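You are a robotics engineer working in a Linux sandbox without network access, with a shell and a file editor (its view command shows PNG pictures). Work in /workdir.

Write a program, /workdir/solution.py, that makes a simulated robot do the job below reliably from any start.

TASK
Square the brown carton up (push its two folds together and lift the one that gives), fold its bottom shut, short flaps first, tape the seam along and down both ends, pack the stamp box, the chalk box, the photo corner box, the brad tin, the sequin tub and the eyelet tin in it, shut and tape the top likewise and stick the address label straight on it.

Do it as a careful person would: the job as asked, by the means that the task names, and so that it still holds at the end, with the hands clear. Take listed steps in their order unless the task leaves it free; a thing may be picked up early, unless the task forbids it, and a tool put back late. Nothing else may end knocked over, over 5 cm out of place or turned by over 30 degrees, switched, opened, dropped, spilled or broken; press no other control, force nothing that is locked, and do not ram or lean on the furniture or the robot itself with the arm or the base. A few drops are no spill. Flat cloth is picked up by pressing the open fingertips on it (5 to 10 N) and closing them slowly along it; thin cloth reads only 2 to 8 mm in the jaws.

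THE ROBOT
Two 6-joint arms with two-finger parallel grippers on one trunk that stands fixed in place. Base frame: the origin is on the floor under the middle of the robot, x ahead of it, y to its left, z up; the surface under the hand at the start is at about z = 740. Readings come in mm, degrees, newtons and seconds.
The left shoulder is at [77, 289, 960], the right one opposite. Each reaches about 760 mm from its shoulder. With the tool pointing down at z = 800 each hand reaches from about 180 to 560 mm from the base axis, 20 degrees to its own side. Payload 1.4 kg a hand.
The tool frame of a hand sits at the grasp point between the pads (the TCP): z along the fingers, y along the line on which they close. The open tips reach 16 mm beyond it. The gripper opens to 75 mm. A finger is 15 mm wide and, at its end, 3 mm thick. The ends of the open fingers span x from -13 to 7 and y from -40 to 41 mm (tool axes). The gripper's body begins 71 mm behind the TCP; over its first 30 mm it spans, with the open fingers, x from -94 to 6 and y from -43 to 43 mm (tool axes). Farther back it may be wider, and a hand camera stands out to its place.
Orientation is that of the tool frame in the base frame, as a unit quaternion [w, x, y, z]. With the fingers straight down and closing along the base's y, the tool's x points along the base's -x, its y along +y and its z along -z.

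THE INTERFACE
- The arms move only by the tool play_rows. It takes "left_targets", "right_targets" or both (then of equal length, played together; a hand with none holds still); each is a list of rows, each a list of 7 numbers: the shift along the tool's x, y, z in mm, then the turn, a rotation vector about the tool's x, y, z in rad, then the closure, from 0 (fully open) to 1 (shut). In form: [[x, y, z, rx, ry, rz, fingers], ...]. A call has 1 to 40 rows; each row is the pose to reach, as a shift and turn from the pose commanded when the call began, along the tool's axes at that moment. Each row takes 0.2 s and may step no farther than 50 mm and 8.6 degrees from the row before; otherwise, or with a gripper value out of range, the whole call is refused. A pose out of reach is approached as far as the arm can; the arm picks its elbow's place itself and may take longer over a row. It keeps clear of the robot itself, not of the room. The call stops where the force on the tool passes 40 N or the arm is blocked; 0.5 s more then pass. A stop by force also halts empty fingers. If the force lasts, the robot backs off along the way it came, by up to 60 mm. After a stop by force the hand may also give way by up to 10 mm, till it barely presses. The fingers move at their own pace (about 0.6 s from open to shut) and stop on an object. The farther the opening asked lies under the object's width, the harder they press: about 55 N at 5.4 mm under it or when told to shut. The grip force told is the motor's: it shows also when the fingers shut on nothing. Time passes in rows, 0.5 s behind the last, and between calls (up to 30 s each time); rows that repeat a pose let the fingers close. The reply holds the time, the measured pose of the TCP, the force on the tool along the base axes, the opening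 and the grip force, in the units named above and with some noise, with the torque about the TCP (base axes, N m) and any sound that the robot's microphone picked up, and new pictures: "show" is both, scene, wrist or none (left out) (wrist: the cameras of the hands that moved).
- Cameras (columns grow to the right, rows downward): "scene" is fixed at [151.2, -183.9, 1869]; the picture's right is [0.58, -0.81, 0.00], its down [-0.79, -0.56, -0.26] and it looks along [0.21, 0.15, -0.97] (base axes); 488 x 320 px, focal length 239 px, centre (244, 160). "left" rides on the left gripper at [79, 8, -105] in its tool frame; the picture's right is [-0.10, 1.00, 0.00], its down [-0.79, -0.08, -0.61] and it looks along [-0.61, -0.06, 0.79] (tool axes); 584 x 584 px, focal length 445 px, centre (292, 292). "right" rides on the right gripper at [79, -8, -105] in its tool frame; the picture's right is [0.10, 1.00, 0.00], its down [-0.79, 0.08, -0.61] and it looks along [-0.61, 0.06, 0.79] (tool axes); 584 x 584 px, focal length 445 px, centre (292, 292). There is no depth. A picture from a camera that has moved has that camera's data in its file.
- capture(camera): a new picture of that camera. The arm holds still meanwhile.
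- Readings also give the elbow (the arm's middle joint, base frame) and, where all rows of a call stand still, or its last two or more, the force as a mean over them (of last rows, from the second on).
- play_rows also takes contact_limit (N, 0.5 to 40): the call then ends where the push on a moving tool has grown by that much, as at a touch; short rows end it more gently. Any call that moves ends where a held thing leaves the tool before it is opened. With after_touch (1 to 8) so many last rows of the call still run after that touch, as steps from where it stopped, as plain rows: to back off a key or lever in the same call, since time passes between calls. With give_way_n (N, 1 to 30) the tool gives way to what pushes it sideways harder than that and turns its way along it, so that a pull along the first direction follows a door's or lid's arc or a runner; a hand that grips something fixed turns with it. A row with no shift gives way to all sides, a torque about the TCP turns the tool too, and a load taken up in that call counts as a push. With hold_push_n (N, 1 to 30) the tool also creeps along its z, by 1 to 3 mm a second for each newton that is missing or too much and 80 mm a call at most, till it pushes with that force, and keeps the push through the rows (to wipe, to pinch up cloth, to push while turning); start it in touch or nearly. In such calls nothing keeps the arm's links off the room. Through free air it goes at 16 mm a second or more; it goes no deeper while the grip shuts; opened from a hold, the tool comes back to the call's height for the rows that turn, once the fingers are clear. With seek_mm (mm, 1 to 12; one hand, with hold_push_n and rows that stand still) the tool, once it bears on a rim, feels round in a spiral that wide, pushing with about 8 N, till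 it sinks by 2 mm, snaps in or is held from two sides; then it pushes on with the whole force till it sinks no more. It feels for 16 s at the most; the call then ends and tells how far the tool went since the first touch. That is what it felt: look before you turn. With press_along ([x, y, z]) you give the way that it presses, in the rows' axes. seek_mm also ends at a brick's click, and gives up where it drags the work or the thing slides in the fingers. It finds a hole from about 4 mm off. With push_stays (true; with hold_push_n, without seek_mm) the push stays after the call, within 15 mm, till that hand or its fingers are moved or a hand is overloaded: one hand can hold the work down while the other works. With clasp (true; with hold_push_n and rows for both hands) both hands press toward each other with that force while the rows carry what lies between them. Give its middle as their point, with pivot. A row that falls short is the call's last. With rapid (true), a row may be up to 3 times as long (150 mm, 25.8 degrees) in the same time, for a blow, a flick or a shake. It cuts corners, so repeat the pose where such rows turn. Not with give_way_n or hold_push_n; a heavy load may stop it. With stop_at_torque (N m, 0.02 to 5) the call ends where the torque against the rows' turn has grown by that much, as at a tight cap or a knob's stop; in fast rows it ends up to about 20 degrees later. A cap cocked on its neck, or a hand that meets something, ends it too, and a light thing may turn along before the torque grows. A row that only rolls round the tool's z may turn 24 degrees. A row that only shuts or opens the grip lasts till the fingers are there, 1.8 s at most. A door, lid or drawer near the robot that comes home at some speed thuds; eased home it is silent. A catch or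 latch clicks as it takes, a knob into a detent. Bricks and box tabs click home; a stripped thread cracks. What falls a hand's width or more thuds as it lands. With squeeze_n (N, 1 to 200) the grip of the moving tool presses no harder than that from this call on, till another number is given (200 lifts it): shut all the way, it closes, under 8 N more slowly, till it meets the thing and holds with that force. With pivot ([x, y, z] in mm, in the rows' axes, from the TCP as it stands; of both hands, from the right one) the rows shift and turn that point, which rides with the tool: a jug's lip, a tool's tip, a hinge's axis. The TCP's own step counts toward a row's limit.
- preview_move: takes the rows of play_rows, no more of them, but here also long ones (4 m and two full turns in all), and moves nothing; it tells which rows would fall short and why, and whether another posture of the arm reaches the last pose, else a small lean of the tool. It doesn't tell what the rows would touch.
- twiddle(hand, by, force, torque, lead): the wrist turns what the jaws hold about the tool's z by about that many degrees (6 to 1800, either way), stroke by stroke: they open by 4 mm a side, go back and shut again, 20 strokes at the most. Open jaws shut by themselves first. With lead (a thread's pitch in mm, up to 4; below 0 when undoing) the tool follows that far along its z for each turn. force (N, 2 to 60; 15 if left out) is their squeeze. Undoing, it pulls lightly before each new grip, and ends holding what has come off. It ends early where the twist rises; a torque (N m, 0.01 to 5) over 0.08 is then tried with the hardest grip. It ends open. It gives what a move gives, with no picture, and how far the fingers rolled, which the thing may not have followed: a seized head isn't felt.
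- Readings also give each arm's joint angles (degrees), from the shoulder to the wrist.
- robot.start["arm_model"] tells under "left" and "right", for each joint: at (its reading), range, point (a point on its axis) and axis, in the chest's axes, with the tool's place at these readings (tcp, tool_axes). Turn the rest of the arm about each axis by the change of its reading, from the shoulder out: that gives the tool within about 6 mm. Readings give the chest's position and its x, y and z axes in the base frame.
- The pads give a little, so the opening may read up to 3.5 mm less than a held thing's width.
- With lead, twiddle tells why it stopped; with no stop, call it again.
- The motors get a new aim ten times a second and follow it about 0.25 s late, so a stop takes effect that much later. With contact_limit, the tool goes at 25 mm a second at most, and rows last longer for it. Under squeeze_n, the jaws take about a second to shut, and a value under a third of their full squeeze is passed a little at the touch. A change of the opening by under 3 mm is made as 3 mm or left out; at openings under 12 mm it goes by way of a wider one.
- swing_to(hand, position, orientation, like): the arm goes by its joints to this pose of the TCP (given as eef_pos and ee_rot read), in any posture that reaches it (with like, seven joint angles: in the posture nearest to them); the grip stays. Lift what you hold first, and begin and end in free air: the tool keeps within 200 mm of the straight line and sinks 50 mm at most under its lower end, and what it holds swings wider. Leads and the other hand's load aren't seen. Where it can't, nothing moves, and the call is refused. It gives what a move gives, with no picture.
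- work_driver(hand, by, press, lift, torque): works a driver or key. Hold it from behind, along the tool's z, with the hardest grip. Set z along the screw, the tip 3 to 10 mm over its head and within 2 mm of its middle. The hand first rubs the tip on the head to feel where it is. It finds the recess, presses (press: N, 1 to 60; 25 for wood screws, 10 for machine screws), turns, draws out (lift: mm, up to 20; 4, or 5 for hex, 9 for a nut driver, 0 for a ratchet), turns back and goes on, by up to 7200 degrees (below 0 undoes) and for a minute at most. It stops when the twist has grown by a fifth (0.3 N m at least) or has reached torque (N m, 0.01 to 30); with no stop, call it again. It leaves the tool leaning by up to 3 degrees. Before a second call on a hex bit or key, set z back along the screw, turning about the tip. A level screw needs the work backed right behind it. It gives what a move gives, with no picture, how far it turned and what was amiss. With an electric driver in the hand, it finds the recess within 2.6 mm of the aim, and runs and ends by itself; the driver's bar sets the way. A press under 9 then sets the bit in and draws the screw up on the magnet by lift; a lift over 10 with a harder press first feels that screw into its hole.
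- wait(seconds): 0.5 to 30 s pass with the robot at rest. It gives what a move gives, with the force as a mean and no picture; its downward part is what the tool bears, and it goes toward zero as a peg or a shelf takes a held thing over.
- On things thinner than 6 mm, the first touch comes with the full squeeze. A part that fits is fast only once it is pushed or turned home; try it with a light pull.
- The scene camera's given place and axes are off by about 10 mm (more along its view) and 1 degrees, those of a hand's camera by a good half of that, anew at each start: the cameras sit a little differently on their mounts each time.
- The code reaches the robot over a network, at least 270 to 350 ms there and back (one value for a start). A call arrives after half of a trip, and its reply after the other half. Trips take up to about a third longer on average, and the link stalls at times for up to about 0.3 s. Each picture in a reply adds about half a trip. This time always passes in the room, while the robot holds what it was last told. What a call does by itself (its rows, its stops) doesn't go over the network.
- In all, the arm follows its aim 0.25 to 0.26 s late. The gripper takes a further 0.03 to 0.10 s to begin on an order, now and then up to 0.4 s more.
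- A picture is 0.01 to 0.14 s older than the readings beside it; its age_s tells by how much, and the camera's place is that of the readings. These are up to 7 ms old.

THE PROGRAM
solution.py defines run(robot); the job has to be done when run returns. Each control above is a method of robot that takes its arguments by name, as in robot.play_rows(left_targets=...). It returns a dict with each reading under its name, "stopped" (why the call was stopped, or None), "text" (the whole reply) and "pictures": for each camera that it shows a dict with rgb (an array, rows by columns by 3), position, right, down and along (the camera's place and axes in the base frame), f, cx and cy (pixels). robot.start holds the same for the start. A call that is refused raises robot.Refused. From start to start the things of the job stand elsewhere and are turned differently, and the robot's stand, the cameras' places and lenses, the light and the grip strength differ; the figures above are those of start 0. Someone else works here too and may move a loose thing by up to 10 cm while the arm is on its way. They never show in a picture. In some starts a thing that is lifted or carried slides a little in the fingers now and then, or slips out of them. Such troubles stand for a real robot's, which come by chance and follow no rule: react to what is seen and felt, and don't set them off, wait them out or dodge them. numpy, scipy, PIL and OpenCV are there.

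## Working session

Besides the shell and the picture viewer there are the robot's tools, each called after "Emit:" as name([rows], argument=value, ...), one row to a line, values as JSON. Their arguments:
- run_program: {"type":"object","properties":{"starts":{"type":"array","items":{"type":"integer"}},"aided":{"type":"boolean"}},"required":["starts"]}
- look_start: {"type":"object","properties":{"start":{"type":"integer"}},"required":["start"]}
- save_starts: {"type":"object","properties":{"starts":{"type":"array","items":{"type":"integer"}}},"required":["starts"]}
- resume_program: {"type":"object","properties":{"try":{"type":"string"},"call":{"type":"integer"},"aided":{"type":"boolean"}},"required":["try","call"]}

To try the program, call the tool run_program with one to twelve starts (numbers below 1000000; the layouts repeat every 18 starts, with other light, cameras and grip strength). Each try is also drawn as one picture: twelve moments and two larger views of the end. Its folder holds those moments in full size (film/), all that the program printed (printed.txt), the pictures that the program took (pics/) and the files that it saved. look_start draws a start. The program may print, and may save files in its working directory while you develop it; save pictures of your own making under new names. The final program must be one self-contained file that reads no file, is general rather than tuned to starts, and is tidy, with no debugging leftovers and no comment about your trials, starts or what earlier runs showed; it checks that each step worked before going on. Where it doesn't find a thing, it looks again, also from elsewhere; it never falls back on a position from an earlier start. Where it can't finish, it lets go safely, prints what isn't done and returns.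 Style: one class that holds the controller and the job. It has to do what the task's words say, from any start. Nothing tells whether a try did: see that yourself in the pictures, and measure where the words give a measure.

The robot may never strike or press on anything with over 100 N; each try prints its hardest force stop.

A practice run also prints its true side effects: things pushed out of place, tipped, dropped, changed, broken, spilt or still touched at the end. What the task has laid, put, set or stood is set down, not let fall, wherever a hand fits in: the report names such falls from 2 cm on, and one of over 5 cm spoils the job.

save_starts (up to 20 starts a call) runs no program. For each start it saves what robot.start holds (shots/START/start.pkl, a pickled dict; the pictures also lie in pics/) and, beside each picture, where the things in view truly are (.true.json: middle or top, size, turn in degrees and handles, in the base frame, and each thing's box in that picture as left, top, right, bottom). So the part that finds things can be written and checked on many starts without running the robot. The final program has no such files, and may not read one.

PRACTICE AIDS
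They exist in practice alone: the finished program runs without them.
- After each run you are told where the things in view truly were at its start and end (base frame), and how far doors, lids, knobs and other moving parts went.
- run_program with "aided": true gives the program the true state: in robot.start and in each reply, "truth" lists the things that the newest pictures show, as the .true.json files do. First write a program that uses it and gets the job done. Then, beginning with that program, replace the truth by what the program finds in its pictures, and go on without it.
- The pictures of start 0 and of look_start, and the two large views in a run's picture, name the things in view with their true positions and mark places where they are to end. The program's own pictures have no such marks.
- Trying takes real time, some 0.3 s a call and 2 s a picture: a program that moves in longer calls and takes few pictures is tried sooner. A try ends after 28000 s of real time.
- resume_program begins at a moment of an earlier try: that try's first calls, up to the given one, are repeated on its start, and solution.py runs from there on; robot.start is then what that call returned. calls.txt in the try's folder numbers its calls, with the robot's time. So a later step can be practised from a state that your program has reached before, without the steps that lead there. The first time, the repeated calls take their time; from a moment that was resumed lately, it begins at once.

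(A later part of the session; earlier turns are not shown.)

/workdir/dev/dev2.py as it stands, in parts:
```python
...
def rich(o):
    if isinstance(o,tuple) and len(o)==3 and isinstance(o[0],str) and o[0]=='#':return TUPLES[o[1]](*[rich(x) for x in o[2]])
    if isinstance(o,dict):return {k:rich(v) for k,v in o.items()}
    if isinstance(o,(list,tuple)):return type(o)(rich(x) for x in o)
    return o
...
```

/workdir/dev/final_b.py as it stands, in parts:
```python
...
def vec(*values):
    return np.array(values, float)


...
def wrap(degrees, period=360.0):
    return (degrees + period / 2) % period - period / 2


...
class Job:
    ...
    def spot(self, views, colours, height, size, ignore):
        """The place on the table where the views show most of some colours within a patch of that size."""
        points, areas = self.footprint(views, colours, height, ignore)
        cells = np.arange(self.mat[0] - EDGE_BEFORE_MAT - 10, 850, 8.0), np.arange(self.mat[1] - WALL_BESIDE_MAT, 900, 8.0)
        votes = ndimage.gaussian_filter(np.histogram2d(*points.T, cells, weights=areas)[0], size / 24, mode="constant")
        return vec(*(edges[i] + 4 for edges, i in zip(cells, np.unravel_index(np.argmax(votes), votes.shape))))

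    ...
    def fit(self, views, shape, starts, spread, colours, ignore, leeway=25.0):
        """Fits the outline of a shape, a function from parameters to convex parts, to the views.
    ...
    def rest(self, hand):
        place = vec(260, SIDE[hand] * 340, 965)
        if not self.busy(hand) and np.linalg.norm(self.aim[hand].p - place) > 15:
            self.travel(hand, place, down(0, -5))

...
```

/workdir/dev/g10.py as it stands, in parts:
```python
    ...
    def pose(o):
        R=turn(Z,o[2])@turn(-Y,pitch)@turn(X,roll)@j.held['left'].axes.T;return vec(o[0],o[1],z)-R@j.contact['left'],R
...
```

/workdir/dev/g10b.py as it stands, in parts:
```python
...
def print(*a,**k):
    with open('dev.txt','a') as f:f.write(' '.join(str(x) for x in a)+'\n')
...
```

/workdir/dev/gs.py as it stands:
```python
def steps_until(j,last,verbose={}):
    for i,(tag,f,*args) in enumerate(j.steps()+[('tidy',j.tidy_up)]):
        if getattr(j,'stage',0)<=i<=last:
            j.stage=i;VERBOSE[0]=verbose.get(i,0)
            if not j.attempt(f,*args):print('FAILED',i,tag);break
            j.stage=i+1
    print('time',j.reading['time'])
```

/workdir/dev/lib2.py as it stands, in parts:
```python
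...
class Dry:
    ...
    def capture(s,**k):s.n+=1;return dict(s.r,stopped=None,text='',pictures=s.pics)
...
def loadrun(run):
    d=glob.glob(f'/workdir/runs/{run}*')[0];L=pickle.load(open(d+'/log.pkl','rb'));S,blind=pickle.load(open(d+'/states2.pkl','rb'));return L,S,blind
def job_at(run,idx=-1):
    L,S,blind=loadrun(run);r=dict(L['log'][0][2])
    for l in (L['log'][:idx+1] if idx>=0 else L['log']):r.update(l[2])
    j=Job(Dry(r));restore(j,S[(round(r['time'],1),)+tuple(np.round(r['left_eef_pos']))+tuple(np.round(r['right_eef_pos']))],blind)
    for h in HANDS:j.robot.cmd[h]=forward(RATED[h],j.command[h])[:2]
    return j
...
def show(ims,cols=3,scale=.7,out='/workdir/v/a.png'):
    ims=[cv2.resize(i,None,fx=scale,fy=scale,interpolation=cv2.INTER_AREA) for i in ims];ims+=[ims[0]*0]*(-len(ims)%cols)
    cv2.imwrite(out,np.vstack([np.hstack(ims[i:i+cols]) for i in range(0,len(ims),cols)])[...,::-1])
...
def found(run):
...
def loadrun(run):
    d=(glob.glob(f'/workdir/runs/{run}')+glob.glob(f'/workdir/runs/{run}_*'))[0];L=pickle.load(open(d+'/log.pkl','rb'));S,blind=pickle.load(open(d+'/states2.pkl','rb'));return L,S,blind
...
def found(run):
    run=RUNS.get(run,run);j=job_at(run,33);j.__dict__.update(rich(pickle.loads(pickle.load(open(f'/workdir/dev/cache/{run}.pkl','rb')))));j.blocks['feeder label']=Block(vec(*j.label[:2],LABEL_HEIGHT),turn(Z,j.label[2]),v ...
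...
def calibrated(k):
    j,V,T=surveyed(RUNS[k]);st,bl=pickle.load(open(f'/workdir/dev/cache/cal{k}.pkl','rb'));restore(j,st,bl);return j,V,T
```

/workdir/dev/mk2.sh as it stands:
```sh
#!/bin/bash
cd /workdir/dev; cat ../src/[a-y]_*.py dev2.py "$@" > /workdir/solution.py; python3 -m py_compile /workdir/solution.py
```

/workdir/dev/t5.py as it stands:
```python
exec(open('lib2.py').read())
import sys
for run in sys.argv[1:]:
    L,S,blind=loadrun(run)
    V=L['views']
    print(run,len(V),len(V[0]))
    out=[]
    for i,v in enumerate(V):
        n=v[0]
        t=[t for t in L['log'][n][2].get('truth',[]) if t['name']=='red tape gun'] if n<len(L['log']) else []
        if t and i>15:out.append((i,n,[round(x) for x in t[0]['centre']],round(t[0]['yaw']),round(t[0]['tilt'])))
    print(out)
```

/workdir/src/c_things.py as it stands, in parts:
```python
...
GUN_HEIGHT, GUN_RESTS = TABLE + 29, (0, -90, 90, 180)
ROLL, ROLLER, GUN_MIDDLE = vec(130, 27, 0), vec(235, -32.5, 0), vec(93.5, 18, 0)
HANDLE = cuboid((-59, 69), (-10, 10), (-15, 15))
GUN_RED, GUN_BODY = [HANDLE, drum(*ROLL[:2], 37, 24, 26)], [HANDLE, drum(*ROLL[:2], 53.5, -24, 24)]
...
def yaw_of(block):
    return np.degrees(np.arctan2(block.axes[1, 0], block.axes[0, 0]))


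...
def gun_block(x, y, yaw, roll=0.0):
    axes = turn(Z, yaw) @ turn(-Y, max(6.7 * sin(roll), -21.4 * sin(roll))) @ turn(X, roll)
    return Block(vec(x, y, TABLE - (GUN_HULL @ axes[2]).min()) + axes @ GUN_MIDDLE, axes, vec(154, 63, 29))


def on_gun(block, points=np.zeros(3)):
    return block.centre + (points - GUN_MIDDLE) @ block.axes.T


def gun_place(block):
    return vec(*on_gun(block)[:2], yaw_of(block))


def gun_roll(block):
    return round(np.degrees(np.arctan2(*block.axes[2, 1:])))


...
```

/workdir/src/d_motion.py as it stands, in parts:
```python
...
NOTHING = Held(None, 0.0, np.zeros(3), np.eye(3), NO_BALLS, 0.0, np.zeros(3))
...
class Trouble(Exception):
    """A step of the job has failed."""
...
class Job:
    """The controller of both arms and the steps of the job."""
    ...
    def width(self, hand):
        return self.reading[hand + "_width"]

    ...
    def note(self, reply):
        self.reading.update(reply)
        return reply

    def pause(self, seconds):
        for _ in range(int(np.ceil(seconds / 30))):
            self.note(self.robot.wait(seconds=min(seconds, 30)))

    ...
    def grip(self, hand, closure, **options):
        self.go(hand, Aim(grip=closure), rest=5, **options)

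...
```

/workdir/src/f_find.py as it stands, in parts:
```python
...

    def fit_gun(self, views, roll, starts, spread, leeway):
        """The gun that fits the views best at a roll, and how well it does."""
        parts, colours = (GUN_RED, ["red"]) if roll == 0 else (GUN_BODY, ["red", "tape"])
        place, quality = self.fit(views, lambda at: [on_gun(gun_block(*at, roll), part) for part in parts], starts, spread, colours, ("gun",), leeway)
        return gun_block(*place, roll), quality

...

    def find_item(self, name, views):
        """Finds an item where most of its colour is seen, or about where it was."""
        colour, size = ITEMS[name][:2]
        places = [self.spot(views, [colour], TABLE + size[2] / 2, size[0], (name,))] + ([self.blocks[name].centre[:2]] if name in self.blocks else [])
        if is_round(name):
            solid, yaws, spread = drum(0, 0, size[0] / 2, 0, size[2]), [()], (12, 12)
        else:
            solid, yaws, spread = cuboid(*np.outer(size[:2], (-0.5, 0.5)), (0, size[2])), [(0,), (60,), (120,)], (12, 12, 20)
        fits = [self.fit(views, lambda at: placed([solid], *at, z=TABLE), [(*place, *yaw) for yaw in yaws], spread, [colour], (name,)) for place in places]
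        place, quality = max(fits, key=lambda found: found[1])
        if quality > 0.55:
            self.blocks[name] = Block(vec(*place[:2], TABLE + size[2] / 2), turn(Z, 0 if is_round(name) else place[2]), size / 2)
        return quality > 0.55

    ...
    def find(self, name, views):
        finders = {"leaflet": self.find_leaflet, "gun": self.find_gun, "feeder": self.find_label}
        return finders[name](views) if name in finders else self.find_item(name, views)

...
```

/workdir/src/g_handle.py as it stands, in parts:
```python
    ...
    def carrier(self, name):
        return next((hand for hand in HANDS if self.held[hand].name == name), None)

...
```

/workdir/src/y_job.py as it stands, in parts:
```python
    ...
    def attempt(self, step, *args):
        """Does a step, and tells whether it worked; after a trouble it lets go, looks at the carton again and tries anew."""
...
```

```bash
cd /workdir/dev; OMP_NUM_THREADS=1 python t5.py 143_start12 143_start4 143_start5 143_start7 144_start12 144_start5 144_start7 145_start4 145_start5 146_start12 2>&1 | python3 -c "
import sys,ast,itertools
for l in sys.stdin:
    if l.startswith('['):
        o=ast.literal_eval(l)
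        print('   ',[(k,[x[0] for x in g]) for k,g in itertools.groupby(o,key=lambda x:(tuple(x[2]),x[3],x[4])) if k[2]>5])
    else: print(l.strip())
"; cat > t6.py <<'E'
exec(open('lib2.py').read())
run='146_start5';L,S,blind=loadrun(run);V=L['views']
j=job_at(run,V[25][0])
show([rich(V[i][1]).rgb for i in (24,25,26)],3,.7)
E
OMP_NUM_THREADS=1 python t6.py
```

```text
143_start12 16 4
    []
143_start4 16 4
    []
143_start5 16 4
    []
143_start7 16 4
    []
144_start12 23 4
    []
144_start5 49 4
    [(((439, 543, 789), 71, 90), [18, 19, 20]), (((449, 542, 789), 69, 90), [23, 24]), (((465, 545, 789), 69, 90), [27, 28]), (((450, 452, 789), 45, 90), [37, 38, 39]), (((448, 456, 789), 45, 90), [40]), (((458, 454, 789), 44, 90), [43])]
144_start7 24 4
    []
145_start4 29 4
    []
145_start5 36 4
    []
146_start12 102 4
    []
```

View /workdir/v/a.png

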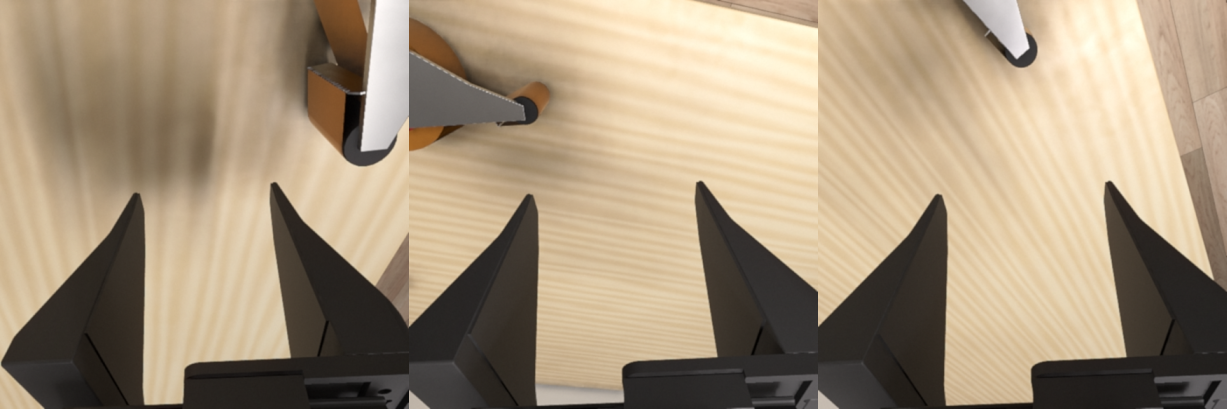

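```bash
cd /workdir/dev; cat > t6.py <<'E'
exec(open('lib2.py').read())
run='146_start5';L,S,blind=loadrun(run);V=L['views']
show([rich(V[i][1]).rgb for i in (27,28,29,30,31,20)],3,.6)
def test(run,idx):
    L,S,blind=loadrun(run);V=L['views'];j=job_at(run,V[idx[-1]][0]);j.blocks.pop('gun',None);views=[rich(V[i][1]) for i in idx]
    t=[t for t in L['log'][V[idx[-1]][0]][2].get('truth',[]) if t['name']=='red tape gun']
    print(run,idx,t and (np.round(t[0]['centre']),t[0]['yaw'],t[0]['tilt']))
    red=j.spot(views,['red'],GUN_HEIGHT+25,75,('gun',))
    for roll,parts,col in [(0,GUN_RED,['red'])]+[(r,GUN_BODY,['red','tape']) for r in GUN_RESTS]+[(180,[HANDLE],['red'])]:
        starts = [(*(red - on_gun(gun_block(0, 0, yaw, roll), part)[:2]), yaw) for yaw in range(0, 360, 45) for part in (ROLL, 0 * X)]
        t0=time.time();place,q=j.fit(views, lambda at: [on_gun(gun_block(*at, roll), part) for part in parts], starts, (20,20,10), col, ("gun",), 260)
        print('  ',roll,col,round(q,2),gun_block(*place,roll).centre.round(),round(place[2]),round(time.time()-t0,1))
test('146_start5',[27,28]);test('146_start5',[29,30]);test('146_start5',[18,19]);test('146_start5',[20,21]);test('144_start5',[18,19]);test('144_start5',[37,38])
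E
OMP_NUM_THREADS=1 python t6.py
```

```text
146_start5 [27, 28] (array([319., 328., 767.]), 64.0, 176)
   0 ['red'] 0.77 [229. 159. 769.] 242 1.4
   0 ['red', 'tape'] 0.64 [322. 328. 769.] 39 1.4
   -90 ['red', 'tape'] 0.43 [194. 186. 788.] 226 1.3
   90 ['red', 'tape'] 0.6 [300. 320. 786.] 64 1.4
   180 ['red', 'tape'] 0.72 [319. 329. 769.] 62 1.4
   180 ['red'] 0.75 [197. 176. 769.] 242 0.7
146_start5 [29, 30] (array([319., 328., 767.]), 64.0, 176)
   0 ['red'] 0.67 [287. 341. 769.] 63 1.3
   0 ['red', 'tape'] 0.61 [324. 326. 769.] 46 1.3
   -90 ['red', 'tape'] 0.59 [332. 323. 788.] 49 1.3
   90 ['red', 'tape'] 0.5 [314. 335. 786.] 59 1.3
   180 ['red', 'tape'] 0.8 [321. 329. 769.] 63 1.3
   180 ['red'] 0.89 [319. 325. 769.] 63 0.7
146_start5 [18, 19] (array([485., 375., 769.]), 22.0, 0)
   0 ['red'] 0.97 [483. 376. 769.] 22 1.3
   0 ['red', 'tape'] 0.93 [483. 376. 769.] 21 1.3
   -90 ['red', 'tape'] 0.7 [473. 378. 788.] 38 1.3
   90 ['red', 'tape'] 0.72 [478. 373. 786.] 35 1.3
   180 ['red', 'tape'] 0.79 [482. 378. 769.] 45 1.3
   180 ['red'] 0.49 [496. 343. 769.] 22 0.6
146_start5 [20, 21] (array([485., 375., 769.]), 22.0, 0)
   0 ['red'] 0.97 [483. 375. 769.] 22 1.2
   0 ['red', 'tape'] 0.92 [484. 375. 769.] 21 1.3
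   -90 ['red', 'tape'] 0.67 [476. 380. 788.] 37 1.4
   90 ['red', 'tape'] 0.66 [474. 372. 786.] 35 1.3
   180 ['red', 'tape'] 0.76 [481. 378. 769.] 43 1.4
   180 ['red'] 0.6 [497. 342. 769.] 21 0.7
144_start5 [18, 19] (array([439., 543., 789.]), 71.0, 90)
   0 ['red'] 0.7 [441. 547. 769.] 60 1.3
   0 ['red', 'tape'] 0.66 [452. 543. 769.] 56 1.4
   -90 ['red', 'tape'] 0.86 [439. 543. 788.] 71 1.4
   90 ['red', 'tape'] 0.8 [438. 542. 786.] 73 1.5
   180 ['red', 'tape'] 0.61 [459. 556. 769.] 73 1.3
   180 ['red'] 0.72 [472. 528. 769.] 60 0.7
144_start5 [37, 38] (array([450., 452., 789.]), 45.0, 90)
   0 ['red'] 0.69 [454. 456. 769.] 36 1.3
   0 ['red', 'tape'] 0.63 [464. 453. 769.] 33 1.3
   -90 ['red', 'tape'] 0.82 [451. 451. 788.] 46 1.4
   90 ['red', 'tape'] 0.75 [450. 450. 786.] 46 1.5
   180 ['red', 'tape'] 0.61 [461. 448. 769.] 47 1.3
   180 ['red'] 0.68 [474. 430. 769.] 37 0.7
```

```bash
cd /workdir/dev; cat sub.py; cat > e6.py <<'E'
s=open('/workdir/src/f_find.py').read()
a=s.index('    def fit_gun(');b=s.index('    def find_item(')
s=s[:a]+'''    def fit_gun(self, views, roll, starts, spread, leeway, with_tape):
        """The gun that fits the views best at a roll, by its red parts or with its tape too, and how well it does."""
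        parts, colours = (GUN_BODY, ["red", "tape"]) if with_tape else (GUN_RED, ["red"])
        place, quality = self.fit(views, lambda at: [on_gun(gun_block(*at, roll), part) for part in parts], starts, spread, colours, ("gun",), leeway)
        return gun_block(*place, roll), quality

    def find_gun(self, views):
        """Finds the gun about where it was, or, given several views, where most red is seen, however it has come to rest."""
        def anywhere(roll, with_tape):
            starts = [(*(red - on_gun(gun_block(0, 0, yaw, roll), part)[:2]), yaw) for yaw in range(0, 360, 45) for part in (ROLL, 0 * X)]
            return self.fit_gun(views, roll, starts, (20, 20, 10), 260, with_tape)
        block, quality = self.blocks.get("gun"), 0
        if block:
            block, quality = self.fit_gun(views, gun_roll(block), [gun_place(block)], (8, 8, 4), 60, gun_roll(block) != 0)
        if quality < 0.88 and len(views) > 1:
            red = self.spot(views, ["red"], GUN_HEIGHT + 25, 75, ("gun",))
            block, quality = anywhere(0, False)
            if 0.1 < quality < 0.88:
                block, quality = max((anywhere(roll, True) for roll in GUN_RESTS), key=lambda found: found[1])
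        if quality > 0.5:
            self.blocks["gun"] = block
        return quality > 0.5

'''+s[b:]
open('/workdir/src/f_find.py','w').write(s)
E
python e6.py; cat > t7.py <<'E'
exec(open('lib2.py').read())
_fg=Job.fit_gun
def fg(j,V,roll,starts,*a):
    b,q=_fg(j,V,roll,starts,*a);Q.append((roll,round(q,2)));return b,q
Job.fit_gun=fg
for k in range(18):
    j,V,T=calibrated(k);Q=[];j.find('leaflet',V);j.find('feeder',V);ok=j.find('gun',V);t=T['red tape gun'];b=j.blocks['gun']
    red = j.spot(V, ["red"], GUN_HEIGHT + 25, 75, ("gun",));Q0=Q;Q=[]
    if k%3==0:
      for roll in GUN_RESTS:j.fit_gun(V,roll,[(*(red - on_gun(gun_block(0, 0, yaw, roll), part)[:2]), yaw) for yaw in range(0, 360, 45) for part in (ROLL, 0 * X)],(20,20,10),260,True)
    print(k,ok,Q0,(b.centre-t['centre']).round(),round(wrap(yaw_of(b)-t['yaw'])),Q)
E
time OMP_NUM_THREADS=1 python t7.py; sed -n 175,211p ../src/j_tape.py; cat g7.py | head -40
```

```text
def sub(f,a,b,n=1):
    f='/workdir/src/'+f;s=open(f).read();assert s.count(a)==n,(f,a,s.count(a));open(f,'w').write(s.replace(a,b))
def between(f,a,b,new):
    f='/workdir/src/'+f;s=open(f).read();i=s.index(a);k=s.index(b,i) if b else len(s);open(f,'w').write(s[:i]+new+s[k:])
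0 True [(0, np.float64(0.95))] [-1.  1.  0.] 0 [(0, np.float64(0.89)), (-90, np.float64(0.62)), (90, np.float64(0.6)), (180, np.float64(0.74))]
1 True [(0, np.float64(0.95))] [-2.  0.  0.] 0 []
2 True [(0, np.float64(0.97))] [-3.  1.  0.] 1 []
3 True [(0, np.float64(0.96))] [-3.  0.  0.] 0 [(0, np.float64(0.87)), (-90, np.float64(0.61)), (90, np.float64(0.58)), (180, np.float64(0.77))]
4 True [(0, np.float64(0.97))] [-2.  0.  0.] 0 []
5 True [(0, np.float64(0.96))] [-0.  1.  0.] 0 []
6 True [(0, np.float64(0.96))] [-1. -1.  0.] -1 [(0, np.float64(0.87)), (-90, np.float64(0.62)), (90, np.float64(0.63)), (180, np.float64(0.78))]
7 True [(0, np.float64(0.96))] [-2. -0.  0.] -1 []
8 True [(0, np.float64(0.96))] [-2. -0.  0.] 0 []
9 True [(0, np.float64(0.95))] [-2.  0.  0.] 0 [(0, np.float64(0.89)), (-90, np.float64(0.6)), (90, np.float64(0.61)), (180, np.float64(0.8))]
10 True [(0, np.float64(0.97))] [-1. -0.  0.] 0 []
11 True [(0, np.float64(0.94))] [-4.  2.  0.] 0 []
12 True [(0, np.float64(0.96))] [-0.  0.  0.] -1 [(0, np.float64(0.84)), (-90, np.float64(0.68)), (90, np.float64(0.71)), (180, np.float64(0.73))]
13 True [(0, np.float64(0.97))] [-2. -3.  0.] 0 []
14 True [(0, np.float64(0.97))] [-2.  1.  0.] 0 []
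15 True [(0, np.float64(0.96))] [-1.  0.  0.] 0 [(0, np.float64(0.83)), (-90, np.float64(0.63)), (90, np.float64(0.6)), (180, np.float64(0.77))]
16 True [(0, np.float64(0.96))] [-0.  1.  0.] 0 []
            a, b, c, d = (self.redness_at(view, points + across * R[:, 1], normals) for across in (-42, -8, 8, 42))
            contrast = np.fmax(contrast, np.minimum(b, c) - np.fmin(a, d))
        return np.sum(np.isfinite(contrast) & (contrast < 4.5)) <= 2 and np.mean(contrast >= 4.5) > 0.7

    def tape_seam(self):
        """Tapes the seam in one pass. After a failed pass the gun is taken anew and the carton is put back in its place."""
        if not self.gun_is_parked() or self.box.upper[1] > 89:
            self.doubts = None
            self.set_box(self.box._replace(upper=HALF_SHUT))
            if self.carrier("gun"):
                self.park_gun()
            self.locate_gun()
            self.doubts = [self.box._replace(upper=SHUT)]
            self.inspect(self.box, *self.doubts)
            if self.box.upper[1] > 89 and self.is_taped():
                return
            self.keep_gun_parked()
        self.set_box(facing(self.box, self.taping_place[2]))
        place, hold, pitch, room = self.plan_taping([self.box[:3]], 0)
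        if np.any(np.abs(place - self.taping_place) > ((25, 25, 8) if room > -4 else (4, 4, 2))):
            self.turn_over(Y, np.zeros(3), self.taping_place, 0)
            place, hold, pitch, room = self.plan_taping([self.box[:3]], 0)
        if room < -10:
            raise Trouble("there is no room for taping")
        self.set_box(self.box._replace(upper=HALF_SHUT))
        self.doubts = [self.box._replace(upper=SHUT)]
        self.hold_flaps(*hold)
        self.doubts = None
        self.take_gun(True)
        self.tape_near_end(pitch)
        self.tape_top()
        self.tape_far_end()
        self.rest("right")
        self.lay_gun(self.parking_place())
        self.inspect()
        if not self.is_taped():
            raise Trouble("the tape has a gap")
import builtins
def print(*a,**k):
    s=' '.join(str(x) for x in a)
    with open('dev.txt','a') as f:f.write(s+'\n')
    if s.startswith(('In ','FAILED','Not done','While','The ','Traceback','time')) or 'Error' in s:builtins.print(s[:230] if 'Error' not in s else s)
def gun_err(j,tag):
    if 'truth' not in j.reading:return
    j.note(j.robot.capture(camera='scene'));t=j.robot.T.get('red tape gun')
    if t and t['n']==j.robot.n and 'handles' in t:
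        p,R=j.pose('left');h=j.held['left'];G=R@h.axes;o=p+R@h.origin
        print('  gun',tag,'handle',(t['handles'][0]-o)@G,'middle',(t['centre']-o)@G-GUN_MIDDLE,'tilt',t['tilt'])
    t=j.robot.T.get('carton')
    if t and t['n']==j.robot.n:
        e=min((t['centre']-panels(j.box)[f'box wall {k}'].centre for k in(1,3)),key=np.linalg.norm);print('  boxoff',tag,e@turn(Z,j.box.yaw),round(wrap(t['yaw']-j.box.yaw,180),1))
_roll=Job.roll
def roll(j,*a,**k):
    _roll(j,*a,**k);print('   ',j.robot.n,a[1:3],j.roller().round(),j.steering.round(),np.round(j.reading['left_wrist_force']@turn(Z,j.box.yaw)))
    if a[1:3] in((-131,-44),(-80,12),(80,12)):gun_err(j,a[1])
Job.roll=roll
_bl=Job.is_taped
def bl(j):b=_bl(j);print('  taped',b);return b
Job.is_taped=bl
_cf=Job.crack_folds
def cf(j,d):print('  crack',d);return _cf(j,d)
Job.crack_folds=cf
_li=Job.look_inside
def li(j):_li(j);print('  inside',[n for n in ITEMS if n in j.blocks and within(plan_of(j.box),j.blocks[n].centre[:2])])
Job.look_inside=li
_fl=Job.find_laid_label
def fl(j):p=_fl(j);print('  label',p if p is None else np.r_[(vec(*p[:2],0)-top_of(j.box))@turn(Z,j.box.yaw)[:,:2],p[2]-j.box.yaw]);return p
Job.find_laid_label=fl
_bd=Job.bend
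def bd(j,*a):
    g=_bd(j,*a);l=[x[2] for x in j.robot.log[-6:] if x[0]=='play_rows'];print('  bend',a,g,'calls',[round(max(r['left_width'],0) if 'left_targets' in k else r['right_width']) for n,k,r in j.robot.log[-6:] if n=='play_rows']);return g
Job.bend=bd
def experiment(j):
    steps_until(j,28)
    if j.stage<28:j.attempt(j.tidy_up)
_hf=Job.hold_flaps
def hf(j,*a):Traceback (most recent call last):
  File "/workdir/dev/t7.py", line 7, in <module>
    j,V,T=calibrated(k);Q=[];j.find('leaflet',V);j.find('feeder',V);ok=j.find('gun',V);t=T['red tape gun'];b=j.blocks['gun']
          ~~~~~~~~~~^^^
  File "<string>", line 125, in calibrated
FileNotFoundError: [Errno 2] No such file or directory: '/workdir/dev/cache/cal17.pkl'

real	2m54.988s
user	2m53.622s
sys	0m0.498s
```

```bash
cd /workdir; grep -n "def " src/d_motion.py; sed -n '/def play/,/def grip/p' src/d_motion.py; sed -n '/def travel/,$p' src/d_motion.py; grep -n "def steps_until" -A22 dev/*.py | grep -E "^dev/(gs|dev2)" | cut -c1-200; sed -n 40,60p dev/g7.py
```

```text
21:def lag_limit(q):
27:def flap_aim(box, side, angle, R, radius, off=0.0, push=0.0):
44:    def __init__(self, robot):
63:    def read_pose(self, hand):
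67:    def joints(self, hand):
74:    def flex(self, hand, q):
80:    def links(self, hand):
84:    def pose(self, hand):
88:    def touch_point(self, hand):
92:    def miss(self, hand):
97:    def width(self, hand):
100:    def busy(self, hand):
103:    def has_dropped(self, hand):
106:    def heard(self, sound):
109:    def note(self, reply):
113:    def pause(self, seconds):
119:    def give(self, hand, q, lag, push):
127:    def lead(self, hand, q, lag, push):
133:    def anchor(self, hand):
140:    def adopt(self, hand, command):
146:    def commands(self, hand, path):
160:    def split_long_rows(rows):
171:    def play(self, paths, **options):
199:    def recover_command(self, hand, played):
203:        def distance(row):
210:    def affirm(self, hand):
217:    def move(self, ways, speed=150.0, rest=1, arcs=False, exact=False, **options):
243:    def go(self, hand, *waypoints, **options):
246:    def both(self, *stages, **options):
250:    def grip(self, hand, closure, **options):
255:    def body(self, hand):
260:    def obstacles(self, ignore=()):
263:    def gauge(self, hand, grip, ignore=(), alone=False):
272:        def gaps(q):
281:    def room(self, hand, grip, ignore=(), alone=False):
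285:        def room(p, R, *_):
290:    def travel(self, hand, p, R, grip=None, speed=200.0):
    def play(self, paths, **options):
        """Plays aims, one a row, leading each joint by its friction and its load."""
        rows = self.split_long_rows({hand: self.commands(hand, path) for hand, path in paths.items()})
        for first in range(1, len(next(iter(rows.values()))), 40):
            targets = {}
            for hand, own in rows.items():
                p0, R0 = forward(RATED[hand], self.command[hand])[:2]
                poses = [(*forward(RATED[hand], command)[:2], aim.grip) for command, _, aim in own[first:first + 40]]
                targets[hand + "_targets"] = [[*(p - p0) @ R0, *rotvec(R0.T @ R), grip] for p, R, grip in poses]
            try:
                reply = self.note(self.robot.play_rows(**targets, **options))
            except self.robot.Refused as refusal:
                raise Trouble(f"a move was refused ({refusal})")
            short = re.search(r"out of reach.*?row (\d+)", reply["text"])
            stop = reply["stopped"] or short and "a pose was out of reach"
            for hand, own in rows.items():
                played = own[first - 1:first + 40]
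                self.command[hand], self.lag[hand], self.aim[hand] = played[-1]
                if stop:
                    self.recover_command(hand, played[int(short[1]) - 1:][:2] if short else played)
            if stop:
                self.wariness += 4 * bool(short)
                for hand in HANDS if "now the measured one" in reply["text"] else ():
                    self.adopt(hand, self.joints(hand))
                raise Trouble(f"a move was stopped ({stop})")
            if any(map(self.has_dropped, HANDS)):
                raise Trouble("a thing has slipped out of the fingers")

    def recover_command(self, hand, played):
        """After a stop the command lies on the rows' line, as far along as the tool got."""
        here = self.read_pose(hand)

        def distance(row):
            p, R = forward(RATED[hand], row[0])[:2]
            return np.hypot(np.linalg.norm(p - here[0]), angle_between(R, here[1]))
        line = [(a[0] + part * (b[0] - a[0]), b[2]) for a, b in zip(played, played[1:]) for part in np.linspace(0, 1, 25)]
        command, self.aim[hand] = min(line, key=distance)
        self.adopt(hand, command)

    def affirm(self, hand):
        """Tells a free hand its command outright; rows only add to it, and a stop leaves it a little in doubt."""
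        p, R = forward(RATED[hand], self.command[hand])[:2]
        with suppress(self.robot.Refused):
            self.note(self.robot.swing_to(hand=hand, position=list(p), orientation=list(np.roll(Rotation.from_matrix(R).as_quat(), 1)),
                                          like=self.reading[hand + "_joint angles"]))

    def move(self, ways, speed=150.0, rest=1, arcs=False, exact=False, **options):
        """Moves each hand through its waypoints (the fields of Aim; None keeps a value), all hands together.

        The way between two waypoints is straight, or with arcs straight in the joints' angles.
        With exact, the hands begin in free air and make up for what they have missed so far.
        """
        for hand in ways if exact else ():
            self.anchor(hand)
        now, paths = {hand: self.aim[hand] for hand in ways}, {hand: [] for hand in ways}
        for i in range(max(len(way) for way in ways.values())):
            goal, steps = {}, 1
            for hand, way in ways.items():
                a = now[hand]
                b = goal[hand] = Aim(*(old if new is None else new for old, new in zip(a, Aim(*way[min(i, len(way) - 1)]))))
                length = max(np.linalg.norm(b.p - a.p), 5 * angle_between(b.R, a.R) * min(1.0, speed / 100))
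                steps = max(steps, int(np.ceil(max(length / (0.2 * speed), np.linalg.norm(b.push - a.push) / 3))))
            for hand in ways:
                a, b, arm = now[hand], goal[hand], self.arm[hand]
                qa, qb, twist = inverse(arm, a.p, a.R)[0], inverse(arm, b.p, b.R)[0], np.degrees(rotvec(b.R @ a.R.T))
                for part in np.arange(1, steps + 1) / steps:
                    straight = a.p + part * (b.p - a.p), turn(twist, part) @ a.R
                    pose = forward(arm, qa + part * (qb - qa))[:2] if arcs and part < 1 else straight
                    paths[hand].append(Aim(*pose, b.grip, a.push + part * (b.push - a.push)))
            now = goal
        self.play({hand: path + path[-1:] * rest for hand, path in paths.items()}, **options)

    def go(self, hand, *waypoints, **options):
        self.move({hand: waypoints}, **options)

    def both(self, *stages, **options):
        """Moves the hands together through stages, each of which holds the left one's aim and the right one's."""
        self.move(dict(zip(HANDS, zip(*stages))), **options)

    def grip(self, hand, closure, **options):
    def travel(self, hand, p, R, grip=None, speed=200.0):
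        """Takes a hand through free air to a pose, round whatever is in the way; its fingers open only there."""
        arm, now = self.arm[hand], self.aim[hand]
        grip = now.grip if grip is None else grip
        start, (goal, reach) = inverse(arm, now.p, now.R)[0], inverse(arm, p, R)
        if reach < 0:
            raise NoWay(f"the {hand} hand cannot reach {np.round(p)}")
        gaps = self.gauge(hand, now.grip)
        way = find_way(start, goal, gaps, self.random, 22) or find_way(start, goal, gaps, self.random, 11)
        if way is None:
            raise NoWay(f"the {hand} hand finds no way to {np.round(p)}")
        self.trim[hand] = np.zeros(6)
        waypoints = [Aim(*forward(arm, q)[:2], max(grip, now.grip), NO_PUSH) for q in way[1:]]
        self.go(hand, *waypoints, Aim(grip=grip), speed=speed, rest=4 if grip < now.grip else 2, arcs=True)
dev/gs.py:1:def steps_until(j,last,verbose={}):
dev/gs.py-2-    for i,(tag,f,*args) in enumerate(j.steps()+[('tidy',j.tidy_up)]):
dev/gs.py-3-        if getattr(j,'stage',0)<=i<=last:
dev/gs.py-4-            j.stage=i;VERBOSE[0]=verbose.get(i,0)
dev/gs.py-5-            if not j.attempt(f,*args):print('FAILED',i,tag);break
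dev/gs.py-6-            j.stage=i+1
dev/gs.py-7-    print('time',j.reading['time'])
def hf(j,*a):
    try:_hf(j,*a)
    finally:print('  held',(j.touch_point('right')-top_of(j.box))@turn(Z,j.box.yaw),vec(*a),'place',j.taping_place)
Job.hold_flaps=hf
```

```bash
cd /workdir/dev; cat > g11.py <<'E'
import builtins,inspect as _ins
def print(*a,**k):
    with open('dev.txt','a') as f:f.write(' '.join(str(x) for x in a)+'\n')
def tg(j):
    j.note(j.robot.capture(camera='scene'));t=j.robot.T.get('red tape gun');return t and (np.round(t['centre']),t['yaw'],t['tilt'],'seen' if t['n']==j.robot.n else 'old')
_fg=Job.find_gun
def fg(j,V):
    ok=_fg(j,V);b=j.blocks.get('gun')
    if len(V)>1 and ok:print(f'   found {j.robot.n}',b.centre.round(),round(yaw_of(b)),gun_roll(b))
    return ok
Job.find_gun=fg
_pm=Job.plan_gun_move
def pm(j,rolls):
    t=time.process_time();r=_pm(j,rolls);R=j.blocks['gun'].axes@r[2];print('  move',j.robot.n,gun_roll(j.blocks['gun']),r[0],r[1].round(),R[:,2].round(2),vec(*r[3]),'cpu',round(time.process_time()-t));return r
Job.plan_gun_move=pm
_lg=Job.lay_gun
def lg(j,p):
    h=j.carrier('gun');w=j.held[h].width,j.width(h);_lg(j,p);print('  laid',j.robot.n,w,vec(*p),tg(j))
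Job.lay_gun=lg
INJ=[]
_pl=Job.play
def pl(j,paths,**k):
    st=[f.function for f in _ins.stack()[:8]]
    if INJ and j.carrier('gun') and 'travel' in st and 'tape_seam' in st and INJ[0] in st and 'park_gun' not in st:
        INJ.pop(0);p=paths['left'];n=max(1,int(len(p)*np.random.default_rng(int(j.robot.start['left_eef_pos'][0]*10)+len(INJ)).uniform(.2,.85)))
        _pl(j,{'left':p[:n]},**k);h=j.held['left'];j.held['left']=NOTHING;j.grip('left',0.0);j.pause(1.5);j.grip('left',1.0);j.held['left']=h
        print('== dropped',j.robot.n,n,len(p),j.pose('left')[0].round(),j.width('left'),tg(j));raise Trouble('a thing has slipped out of the fingers')
    return _pl(j,paths,**k)
Job.play=pl
def experiment(j):
    INJ.extend(['tape_near_end','lay_gun']);steps_until(j,13);print('stage',j.stage,tg(j));j.attempt(j.tidy_up);print('end',tg(j),j.gun_home)
_att=Job.attempt
def att(j,step,*a):
    t=time.process_time();r=_att(j,step,*a)
    if time.process_time()-t>60:print('cpu',step.__name__,round(time.process_time()-t))
    return r
Job.attempt=att
E
./mk2.sh gs.py g11.py
```

```text
(no output)
```

Emit:
run_program(starts=[117,109,5,2], aided=true)

```text
start 117: the program ran to its end; ended at 2103 s after 777 calls; force stops 0; side effects: none; picture: runs/147_start117/film.png
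truly, at the start (base frame, mm): brown carton middle [346.0, 58.0, 743.0], turned -52.0 degrees; stamp box middle [277.0, -289.0, 755.0], turned -93.0 degrees; brown carton inside top [310.0, 31.0, 825.0], turned -52.0 degrees; chalk box middle [353.0, -326.0, 751.0], turned -87.0 degrees; photo corner box middle [440.0, -252.0, 758.0], turned 46.0 degrees; brad tin middle [441.0, -333.0, 752.0], turned 94.0 degrees; sequin tub middle [425.0, -429.0, 759.0], turned 6.0 degrees; eyelet tin middle [541.0, 438.0, 755.0], turned 102.0 degrees; address label middle [553.0, -318.0, 815.0], turned -107.0 degrees; brown carton left bottom flap middle [258.0, 28.0, 750.0], turned to 0.0 degrees (shut 90.0, open 0.0); brown carton back bottom flap middle [373.0, -124.0, 753.0], turned to 0.0 degrees (shut 90.0, open 0.0); brown carton left wall middle [327.0, 82.0, 750.0], turned to 2.0 degrees (shut 90.0, open 0.0); brown carton front bottom flap middle [274.0, 2.0, 743.0], turned to 0.0 degrees (shut 90.0, open 0.0); brown carton left top flap middle [396.0, 136.0, 750.0], turned to 0.0 degrees (shut 90.0, open 0.0); brown carton front top flap middle [417.0, 115.0, 743.0], turned to 0.0 degrees (shut 90.0, open 0.0); brown carton back wall middle [444.0, -67.0, 753.0], turned to 178.0 degrees (shut 90.0, open 0.0)
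truly, at the end (base frame, mm): stamp box middle [277.0, -289.0, 755.0], turned -93.0 degrees; brown carton inside top [422.0, 17.0, 918.0], turned 30.0 degrees; chalk box middle [353.0, -326.0, 751.0], turned -87.0 degrees; photo corner box middle [261.0, -388.0, 757.0], turned 90.0 degrees; brad tin middle [441.0, -333.0, 752.0], turned 94.0 degrees; sequin tub middle [425.0, -429.0, 759.0], turned 6.0 degrees; eyelet tin middle [554.0, 410.0, 755.0], turned 58.0 degrees; address label middle [553.0, -318.0, 815.0], turned -107.0 degrees; red tape gun middle [410.0, 292.0, 769.0], turned -5.0 degrees; brown carton back wall middle [386.0, 91.0, 873.0], turned to 92.4 degrees (shut 90.0, open 0.0); brown carton back bottom flap middle [407.0, 56.0, 923.0], turned to 90.3 degrees (shut 90.0, open 0.0); brown carton left wall middle [328.0, -37.0, 873.0], turned to 87.6 degrees (shut 90.0, open 0.0); brown carton back top flap middle [387.0, 90.0, 782.0], turned to 1.3 degrees (shut 90.0, open 0.0); brown carton left top flap middle [328.0, -37.0, 786.0], turned to 0.4 degrees (shut 90.0, open 0.0); brown carton front bottom flap middle [442.0, -19.0, 923.0], turned to 90.2 degrees (shut 90.0, open 0.0); brown carton front top flap middle [463.0, -54.0, 782.0], turned to 0.5 degrees (shut 90.0, open 0.0)
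truly, parts that move: brown carton left bottom flap turns from 90 (shut) to 0 (open) degrees: 0 at the start, -0.6 to 155.3 on the way, 93.3 at the end; brown carton back bottom flap turns from 90 (shut) to 0 (open) degrees: 0 at the start, -1.4 to 90.3 on the way, 90.3 at the end; brown carton left wall turns from 90 (shut) to 0 (open) degrees: 2 at the start, 2 to 135 on the way, 87.6 at the end; brown carton front bottom flap turns from 90 (shut) to 0 (open) degrees: 0 at the start, -1.5 to 90.4 on the way, 90.2 at the end; brown carton left top flap turns from 90 (shut) to 0 (open) degrees: 0 at the start, 0 to 2.8 on the way, 0.4 at the end; brown carton front top flap turns from 90 (shut) to 0 (open) degrees: 0 at the start, -0.3 to 2.3 on the way, 0.5 at the end; brown carton back wall turns from 90 (shut) to 0 (open) degrees: 178 at the start, 45 to 178 on the way, 92.4 at the end; brown carton back top flap turns from 90 (shut) to 0 (open) degrees: 0 at the start, -0.9 to 2.2 on the way, 1.3 at the end

start 109: the program ran to its end; ended at 1048 s after 453 calls; force stops 0; side effects: none; picture: runs/147_start109/film.png
truly, at the start (base frame, mm): brown carton middle [325.0, 70.0, 743.0], turned -90.0 degrees; brown carton inside top [280.0, 70.0, 825.0], turned -90.0 degrees; chalk box middle [358.0, -280.0, 751.0], turned -110.0 degrees; photo corner box middle [498.0, -302.0, 757.0], turned 98.0 degrees; brad tin middle [348.0, -384.0, 752.0], turned -78.0 degrees; sequin tub middle [362.0, -471.0, 759.0], turned 23.0 degrees; eyelet tin middle [542.0, 438.0, 755.0], turned 54.0 degrees; address label middle [445.0, -408.0, 815.0], turned -90.0 degrees; brown carton left wall middle [325.0, 100.0, 750.0], turned to 2.0 degrees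 (shut 90.0, open 0.0); brown carton left bottom flap middle [238.0, 100.0, 750.0], turned to 0.0 degrees (shut 90.0, open 0.0); brown carton left top flap middle [412.0, 100.0, 750.0], turned to 0.0 degrees (shut 90.0, open 0.0); brown carton front bottom flap middle [234.0, 70.0, 743.0], turned to 0.0 degrees (shut 90.0, open 0.0); brown carton front top flap middle [416.0, 70.0, 743.0], turned to 0.0 degrees (shut 90.0, open 0.0); label feeder middle [471.0, -408.0, 777.0], turned -90.0 degrees; brown carton back wall middle [325.0, -90.0, 753.0], turned to 178.0 degrees (shut 90.0, open 0.0); brown carton right wall middle [325.0, -120.0, 746.0], turned to 2.0 degrees (shut 90.0, open 0.0)
truly, at the end (base frame, mm): brown carton middle [431.0, -50.0, 873.0], turned 32.0 degrees; stamp box middle [219.0, -313.0, 755.0], turned 95.0 degrees; chalk box middle [358.0, -280.0, 751.0], turned -110.0 degrees; photo corner box middle [498.0, -302.0, 757.0], turned 98.0 degrees; brad tin middle [348.0, -384.0, 752.0], turned -78.0 degrees; sequin tub middle [362.0, -471.0, 759.0], turned 23.0 degrees; eyelet tin middle [542.0, 438.0, 755.0], turned 54.0 degrees; address label middle [445.0, -408.0, 815.0], turned -90.0 degrees; brown carton back bottom flap middle [365.0, 63.0, 948.0], turned to 53.3 degrees (shut 90.0, open 0.0); brown carton left bottom flap middle [329.0, -18.0, 917.0], turned to 93.8 degrees (shut 90.0, open 0.0); brown carton left wall middle [294.0, -38.0, 873.0], turned to 88.4 degrees (shut 90.0, open 0.0); brown carton front bottom flap middle [414.0, -22.0, 948.0], turned to 53.3 degrees (shut 90.0, open 0.0); brown carton back wall middle [348.0, 91.0, 873.0], turned to 91.6 degrees (shut 90.0, open 0.0); brown carton right bottom flap middle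 [449.0, 59.0, 921.0], turned to 88.5 degrees (shut 90.0, open 0.0); red tape gun middle [282.0, 147.0, 791.0], turned 35.0 degrees; brown carton left top flap middle [295.0, -38.0, 786.0], turned to 1.0 degrees (shut 90.0, open 0.0)
truly, parts that move: brown carton left wall turns from 90 (shut) to 0 (open) degrees: 2 at the start, 2 to 135 on the way, 88.4 at the end; brown carton left bottom flap turns from 90 (shut) to 0 (open) degrees: 0 at the start, 0 to 154.3 on the way, 93.8 at the end; brown carton left top flap turns from 90 (shut) to 0 (open) degrees: 0 at the start, 0 to 4.1 on the way, 1 at the end; brown carton front bottom flap turns from 90 (shut) to 0 (open) degrees: 0 at the start, -2.5 to 90.3 on the way, 53.3 at the end; brown carton front top flap turns from 90 (shut) to 0 (open) degrees: 0 at the start, 0 to 2.4 on the way, 2.3 at the end; brown carton back wall turns from 90 (shut) to 0 (open) degrees: 178 at the start, 45 to 178 on the way, 91.6 at the end; brown carton right wall turns from 90 (shut) to 0 (open) degrees: 2 at the start, 2 to 135 on the way, 88.4 at the end; brown carton back bottom flap turns from 90 (shut) to 0 (open) degrees: 0 at the start, -3.3 to 90.3 on the way, 53.3 at the end

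start 5: the program ran to its end; ended at 2802 s after 1111 calls; force stops 1, the hardest at 40 N; side effects: swap gun on the floor; picture: runs/147_start5/film.png
truly, at the start (base frame, mm): stamp box middle [375.0, -326.0, 755.0], turned 76.0 degrees; brown carton inside top [342.0, 30.0, 825.0], turned -101.0 degrees; chalk box middle [336.0, -433.0, 751.0], turned -77.0 degrees; photo corner box middle [589.0, 1.0, 758.0], turned -76.0 degrees; brad tin middle [458.0, -380.0, 752.0], turned -150.0 degrees; sequin tub middle [598.0, -255.0, 760.0], turned 132.0 degrees; eyelet tin middle [671.0, 257.0, 755.0], turned 134.0 degrees; address label middle [618.0, -450.0, 815.0], turned -94.0 degrees; red tape gun middle [421.0, 232.0, 769.0], turned 1.0 degrees; brown carton left bottom flap middle [306.0, 68.0, 750.0], turned to 0.0 degrees (shut 90.0, open 0.0); brown carton right wall middle [349.0, -165.0, 746.0], turned to 2.0 degrees (shut 90.0, open 0.0); brown carton left wall middle [391.0, 51.0, 750.0], turned to 2.0 degrees (shut 90.0, open 0.0); brown carton front bottom flap middle [296.0, 39.0, 743.0], turned to 0.0 degrees (shut 90.0, open 0.0); brown carton back bottom flap middle [265.0, -118.0, 753.0], turned to 0.0 degrees (shut 90.0, open 0.0); brown carton right top flap middle [435.0, -182.0, 746.0], turned to -0.0 degrees (shut 90.0, open 0.0); brown carton back wall middle [355.0, -135.0, 753.0], turned to 178.0 degrees (shut 90.0, open 0.0)
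truly, at the end (base frame, mm): stamp box middle [375.0, -326.0, 755.0], turned 76.0 degrees; brown carton inside top [382.0, 27.0, 918.0], turned 32.0 degrees; chalk box middle [336.0, -433.0, 751.0], turned -77.0 degrees; photo corner box middle [560.0, 330.0, 757.0], turned 0.0 degrees; brad tin middle [458.0, -380.0, 752.0], turned -150.0 degrees; sequin tub middle [598.0, -255.0, 760.0], turned 132.0 degrees; eyelet tin middle [660.0, 372.0, 755.0], turned 114.0 degrees; address label middle [618.0, -450.0, 815.0], turned -94.0 degrees; label feeder middle [644.0, -452.0, 777.0], turned -94.0 degrees; brown carton right bottom flap middle [444.0, 67.0, 919.0], turned to 90.4 degrees (shut 90.0, open 0.0); brown carton back wall middle [343.0, 99.0, 873.0], turned to 92.0 degrees (shut 90.0, open 0.0); brown carton back bottom flap middle [361.0, 71.0, 948.0], turned to 53.3 degrees (shut 90.0, open 0.0); brown carton front bottom flap middle [409.0, -16.0, 950.0], turned to 50.4 degrees (shut 90.0, open 0.0); brown carton left bottom flap middle [324.0, -11.0, 916.0], turned to 94.6 degrees (shut 90.0, open 0.0); brown carton left wall middle [289.0, -31.0, 873.0], turned to 88.0 degrees (shut 90.0, open 0.0); carton leaflet middle [779.0, -125.0, 873.0], turned -99.0 degrees
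truly, parts that move: brown carton left bottom flap turns from 90 (shut) to 0 (open) degrees: 0 at the start, 0 to 156.1 on the way, 94.6 at the end; brown carton right wall turns from 90 (shut) to 0 (open) degrees: 2 at the start, 2 to 135 on the way, 88 at the end; brown carton left wall turns from 90 (shut) to 0 (open) degrees: 2 at the start, 2 to 135 on the way, 88 at the end; brown carton front bottom flap turns from 90 (shut) to 0 (open) degrees: 0 at the start, -1.8 to 90.3 on the way, 50.4 at the end; brown carton back bottom flap turns from 90 (shut) to 0 (open) degrees: 0 at the start, -1.5 to 90.3 on the way, 53.3 at the end; brown carton right top flap turns from 90 (shut) to 0 (open) degrees: -0 at the start, -0 to 0.1 on the way, 0.1 at the end; brown carton back wall turns from 90 (shut) to 0 (open) degrees: 178 at the start, 45 to 178 on the way, 92 at the end; brown carton back top flap turns from 90 (shut) to 0 (open) degrees: 0 at the start, 0 to 2.1 on the way, 1.2 at the end

start 2: the program ran to its end; ended at 997 s after 423 calls; force stops 0; side effects: none; picture: runs/147_start2/film.png
truly, at the start (base frame, mm): brown carton middle [313.0, 27.0, 743.0], turned -100.0 degrees; brown carton inside top [269.0, 35.0, 825.0], turned -100.0 degrees; chalk box middle [492.0, -150.0, 752.0], turned 15.0 degrees; photo corner box middle [266.0, -284.0, 757.0], turned -134.0 degrees; brad tin middle [214.0, -496.0, 752.0], turned 18.0 degrees; sequin tub middle [471.0, -332.0, 759.0], turned 52.0 degrees; eyelet tin middle [498.0, 423.0, 755.0], turned -52.0 degrees; address label middle [412.0, -466.0, 815.0], turned -69.0 degrees; brown carton left wall middle [318.0, 57.0, 750.0], turned to 2.0 degrees (shut 90.0, open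 0.0); brown carton left bottom flap middle [232.0, 73.0, 750.0], turned to 0.0 degrees (shut 90.0, open 0.0); brown carton front bottom flap middle [223.0, 44.0, 743.0], turned to 0.0 degrees (shut 90.0, open 0.0); brown carton left top flap middle [404.0, 41.0, 750.0], turned to 0.0 degrees (shut 90.0, open 0.0); brown carton front top flap middle [403.0, 11.0, 743.0], turned to 0.0 degrees (shut 90.0, open 0.0); brown carton back wall middle [284.0, -130.0, 753.0], turned to 178.0 degrees (shut 90.0, open 0.0); brown carton back bottom flap middle [194.0, -114.0, 753.0], turned to 0.0 degrees (shut 90.0, open 0.0); brown carton right wall middle [279.0, -160.0, 746.0], turned to 2.0 degrees (shut 90.0, open 0.0)
truly, at the end (base frame, mm): brown carton middle [435.0, -66.0, 873.0], turned 30.0 degrees; stamp box middle [204.0, -378.0, 755.0], turned -36.0 degrees; brown carton inside top [393.0, 5.0, 918.0], turned 30.0 degrees; chalk box middle [341.0, -329.0, 751.0], turned -60.0 degrees; photo corner box middle [257.0, -326.0, 757.0], turned 90.0 degrees; brad tin middle [214.0, -496.0, 752.0], turned 18.0 degrees; sequin tub middle [471.0, -332.0, 759.0], turned 52.0 degrees; eyelet tin middle [498.0, 423.0, 755.0], turned -52.0 degrees; address label middle [412.0, -466.0, 815.0], turned -69.0 degrees; brown carton back bottom flap middle [374.0, 50.0, 948.0], turned to 53.4 degrees (shut 90.0, open 0.0); brown carton left bottom flap middle [335.0, -31.0, 917.0], turned to 93.9 degrees (shut 90.0, open 0.0); brown carton left wall middle [299.0, -50.0, 873.0], turned to 87.6 degrees (shut 90.0, open 0.0); brown carton front bottom flap middle [418.0, -38.0, 948.0], turned to 53.3 degrees (shut 90.0, open 0.0); brown carton back wall middle [357.0, 79.0,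 873.0], turned to 92.4 degrees (shut 90.0, open 0.0); brown carton right bottom flap middle [457.0, 44.0, 920.0], turned to 90.0 degrees (shut 90.0, open 0.0); red tape gun middle [312.0, 104.0, 791.0], turned 36.0 degrees
truly, parts that move: brown carton left wall turns from 90 (shut) to 0 (open) degrees: 2 at the start, 2 to 135 on the way, 87.6 at the end; brown carton left bottom flap turns from 90 (shut) to 0 (open) degrees: 0 at the start, -0.2 to 154.5 on the way, 93.9 at the end; brown carton front bottom flap turns from 90 (shut) to 0 (open) degrees: 0 at the start, -5 to 90.3 on the way, 53.3 at the end; brown carton left top flap turns from 90 (shut) to 0 (open) degrees: 0 at the start, 0 to 3.4 on the way, 1 at the end; brown carton front top flap turns from 90 (shut) to 0 (open) degrees: 0 at the start, 0 to 2 on the way, 2 at the end; brown carton back wall turns from 90 (shut) to 0 (open) degrees: 178 at the start, 45 to 178 on the way, 92.4 at the end; brown carton back bottom flap turns from 90 (shut) to 0 (open) degrees: 0 at the start, -5.9 to 90.3 on the way, 53.4 at the end; brown carton right wall turns from 90 (shut) to 0 (open) degrees: 2 at the start, 2 to 135 on the way, 87.6 at the end
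```

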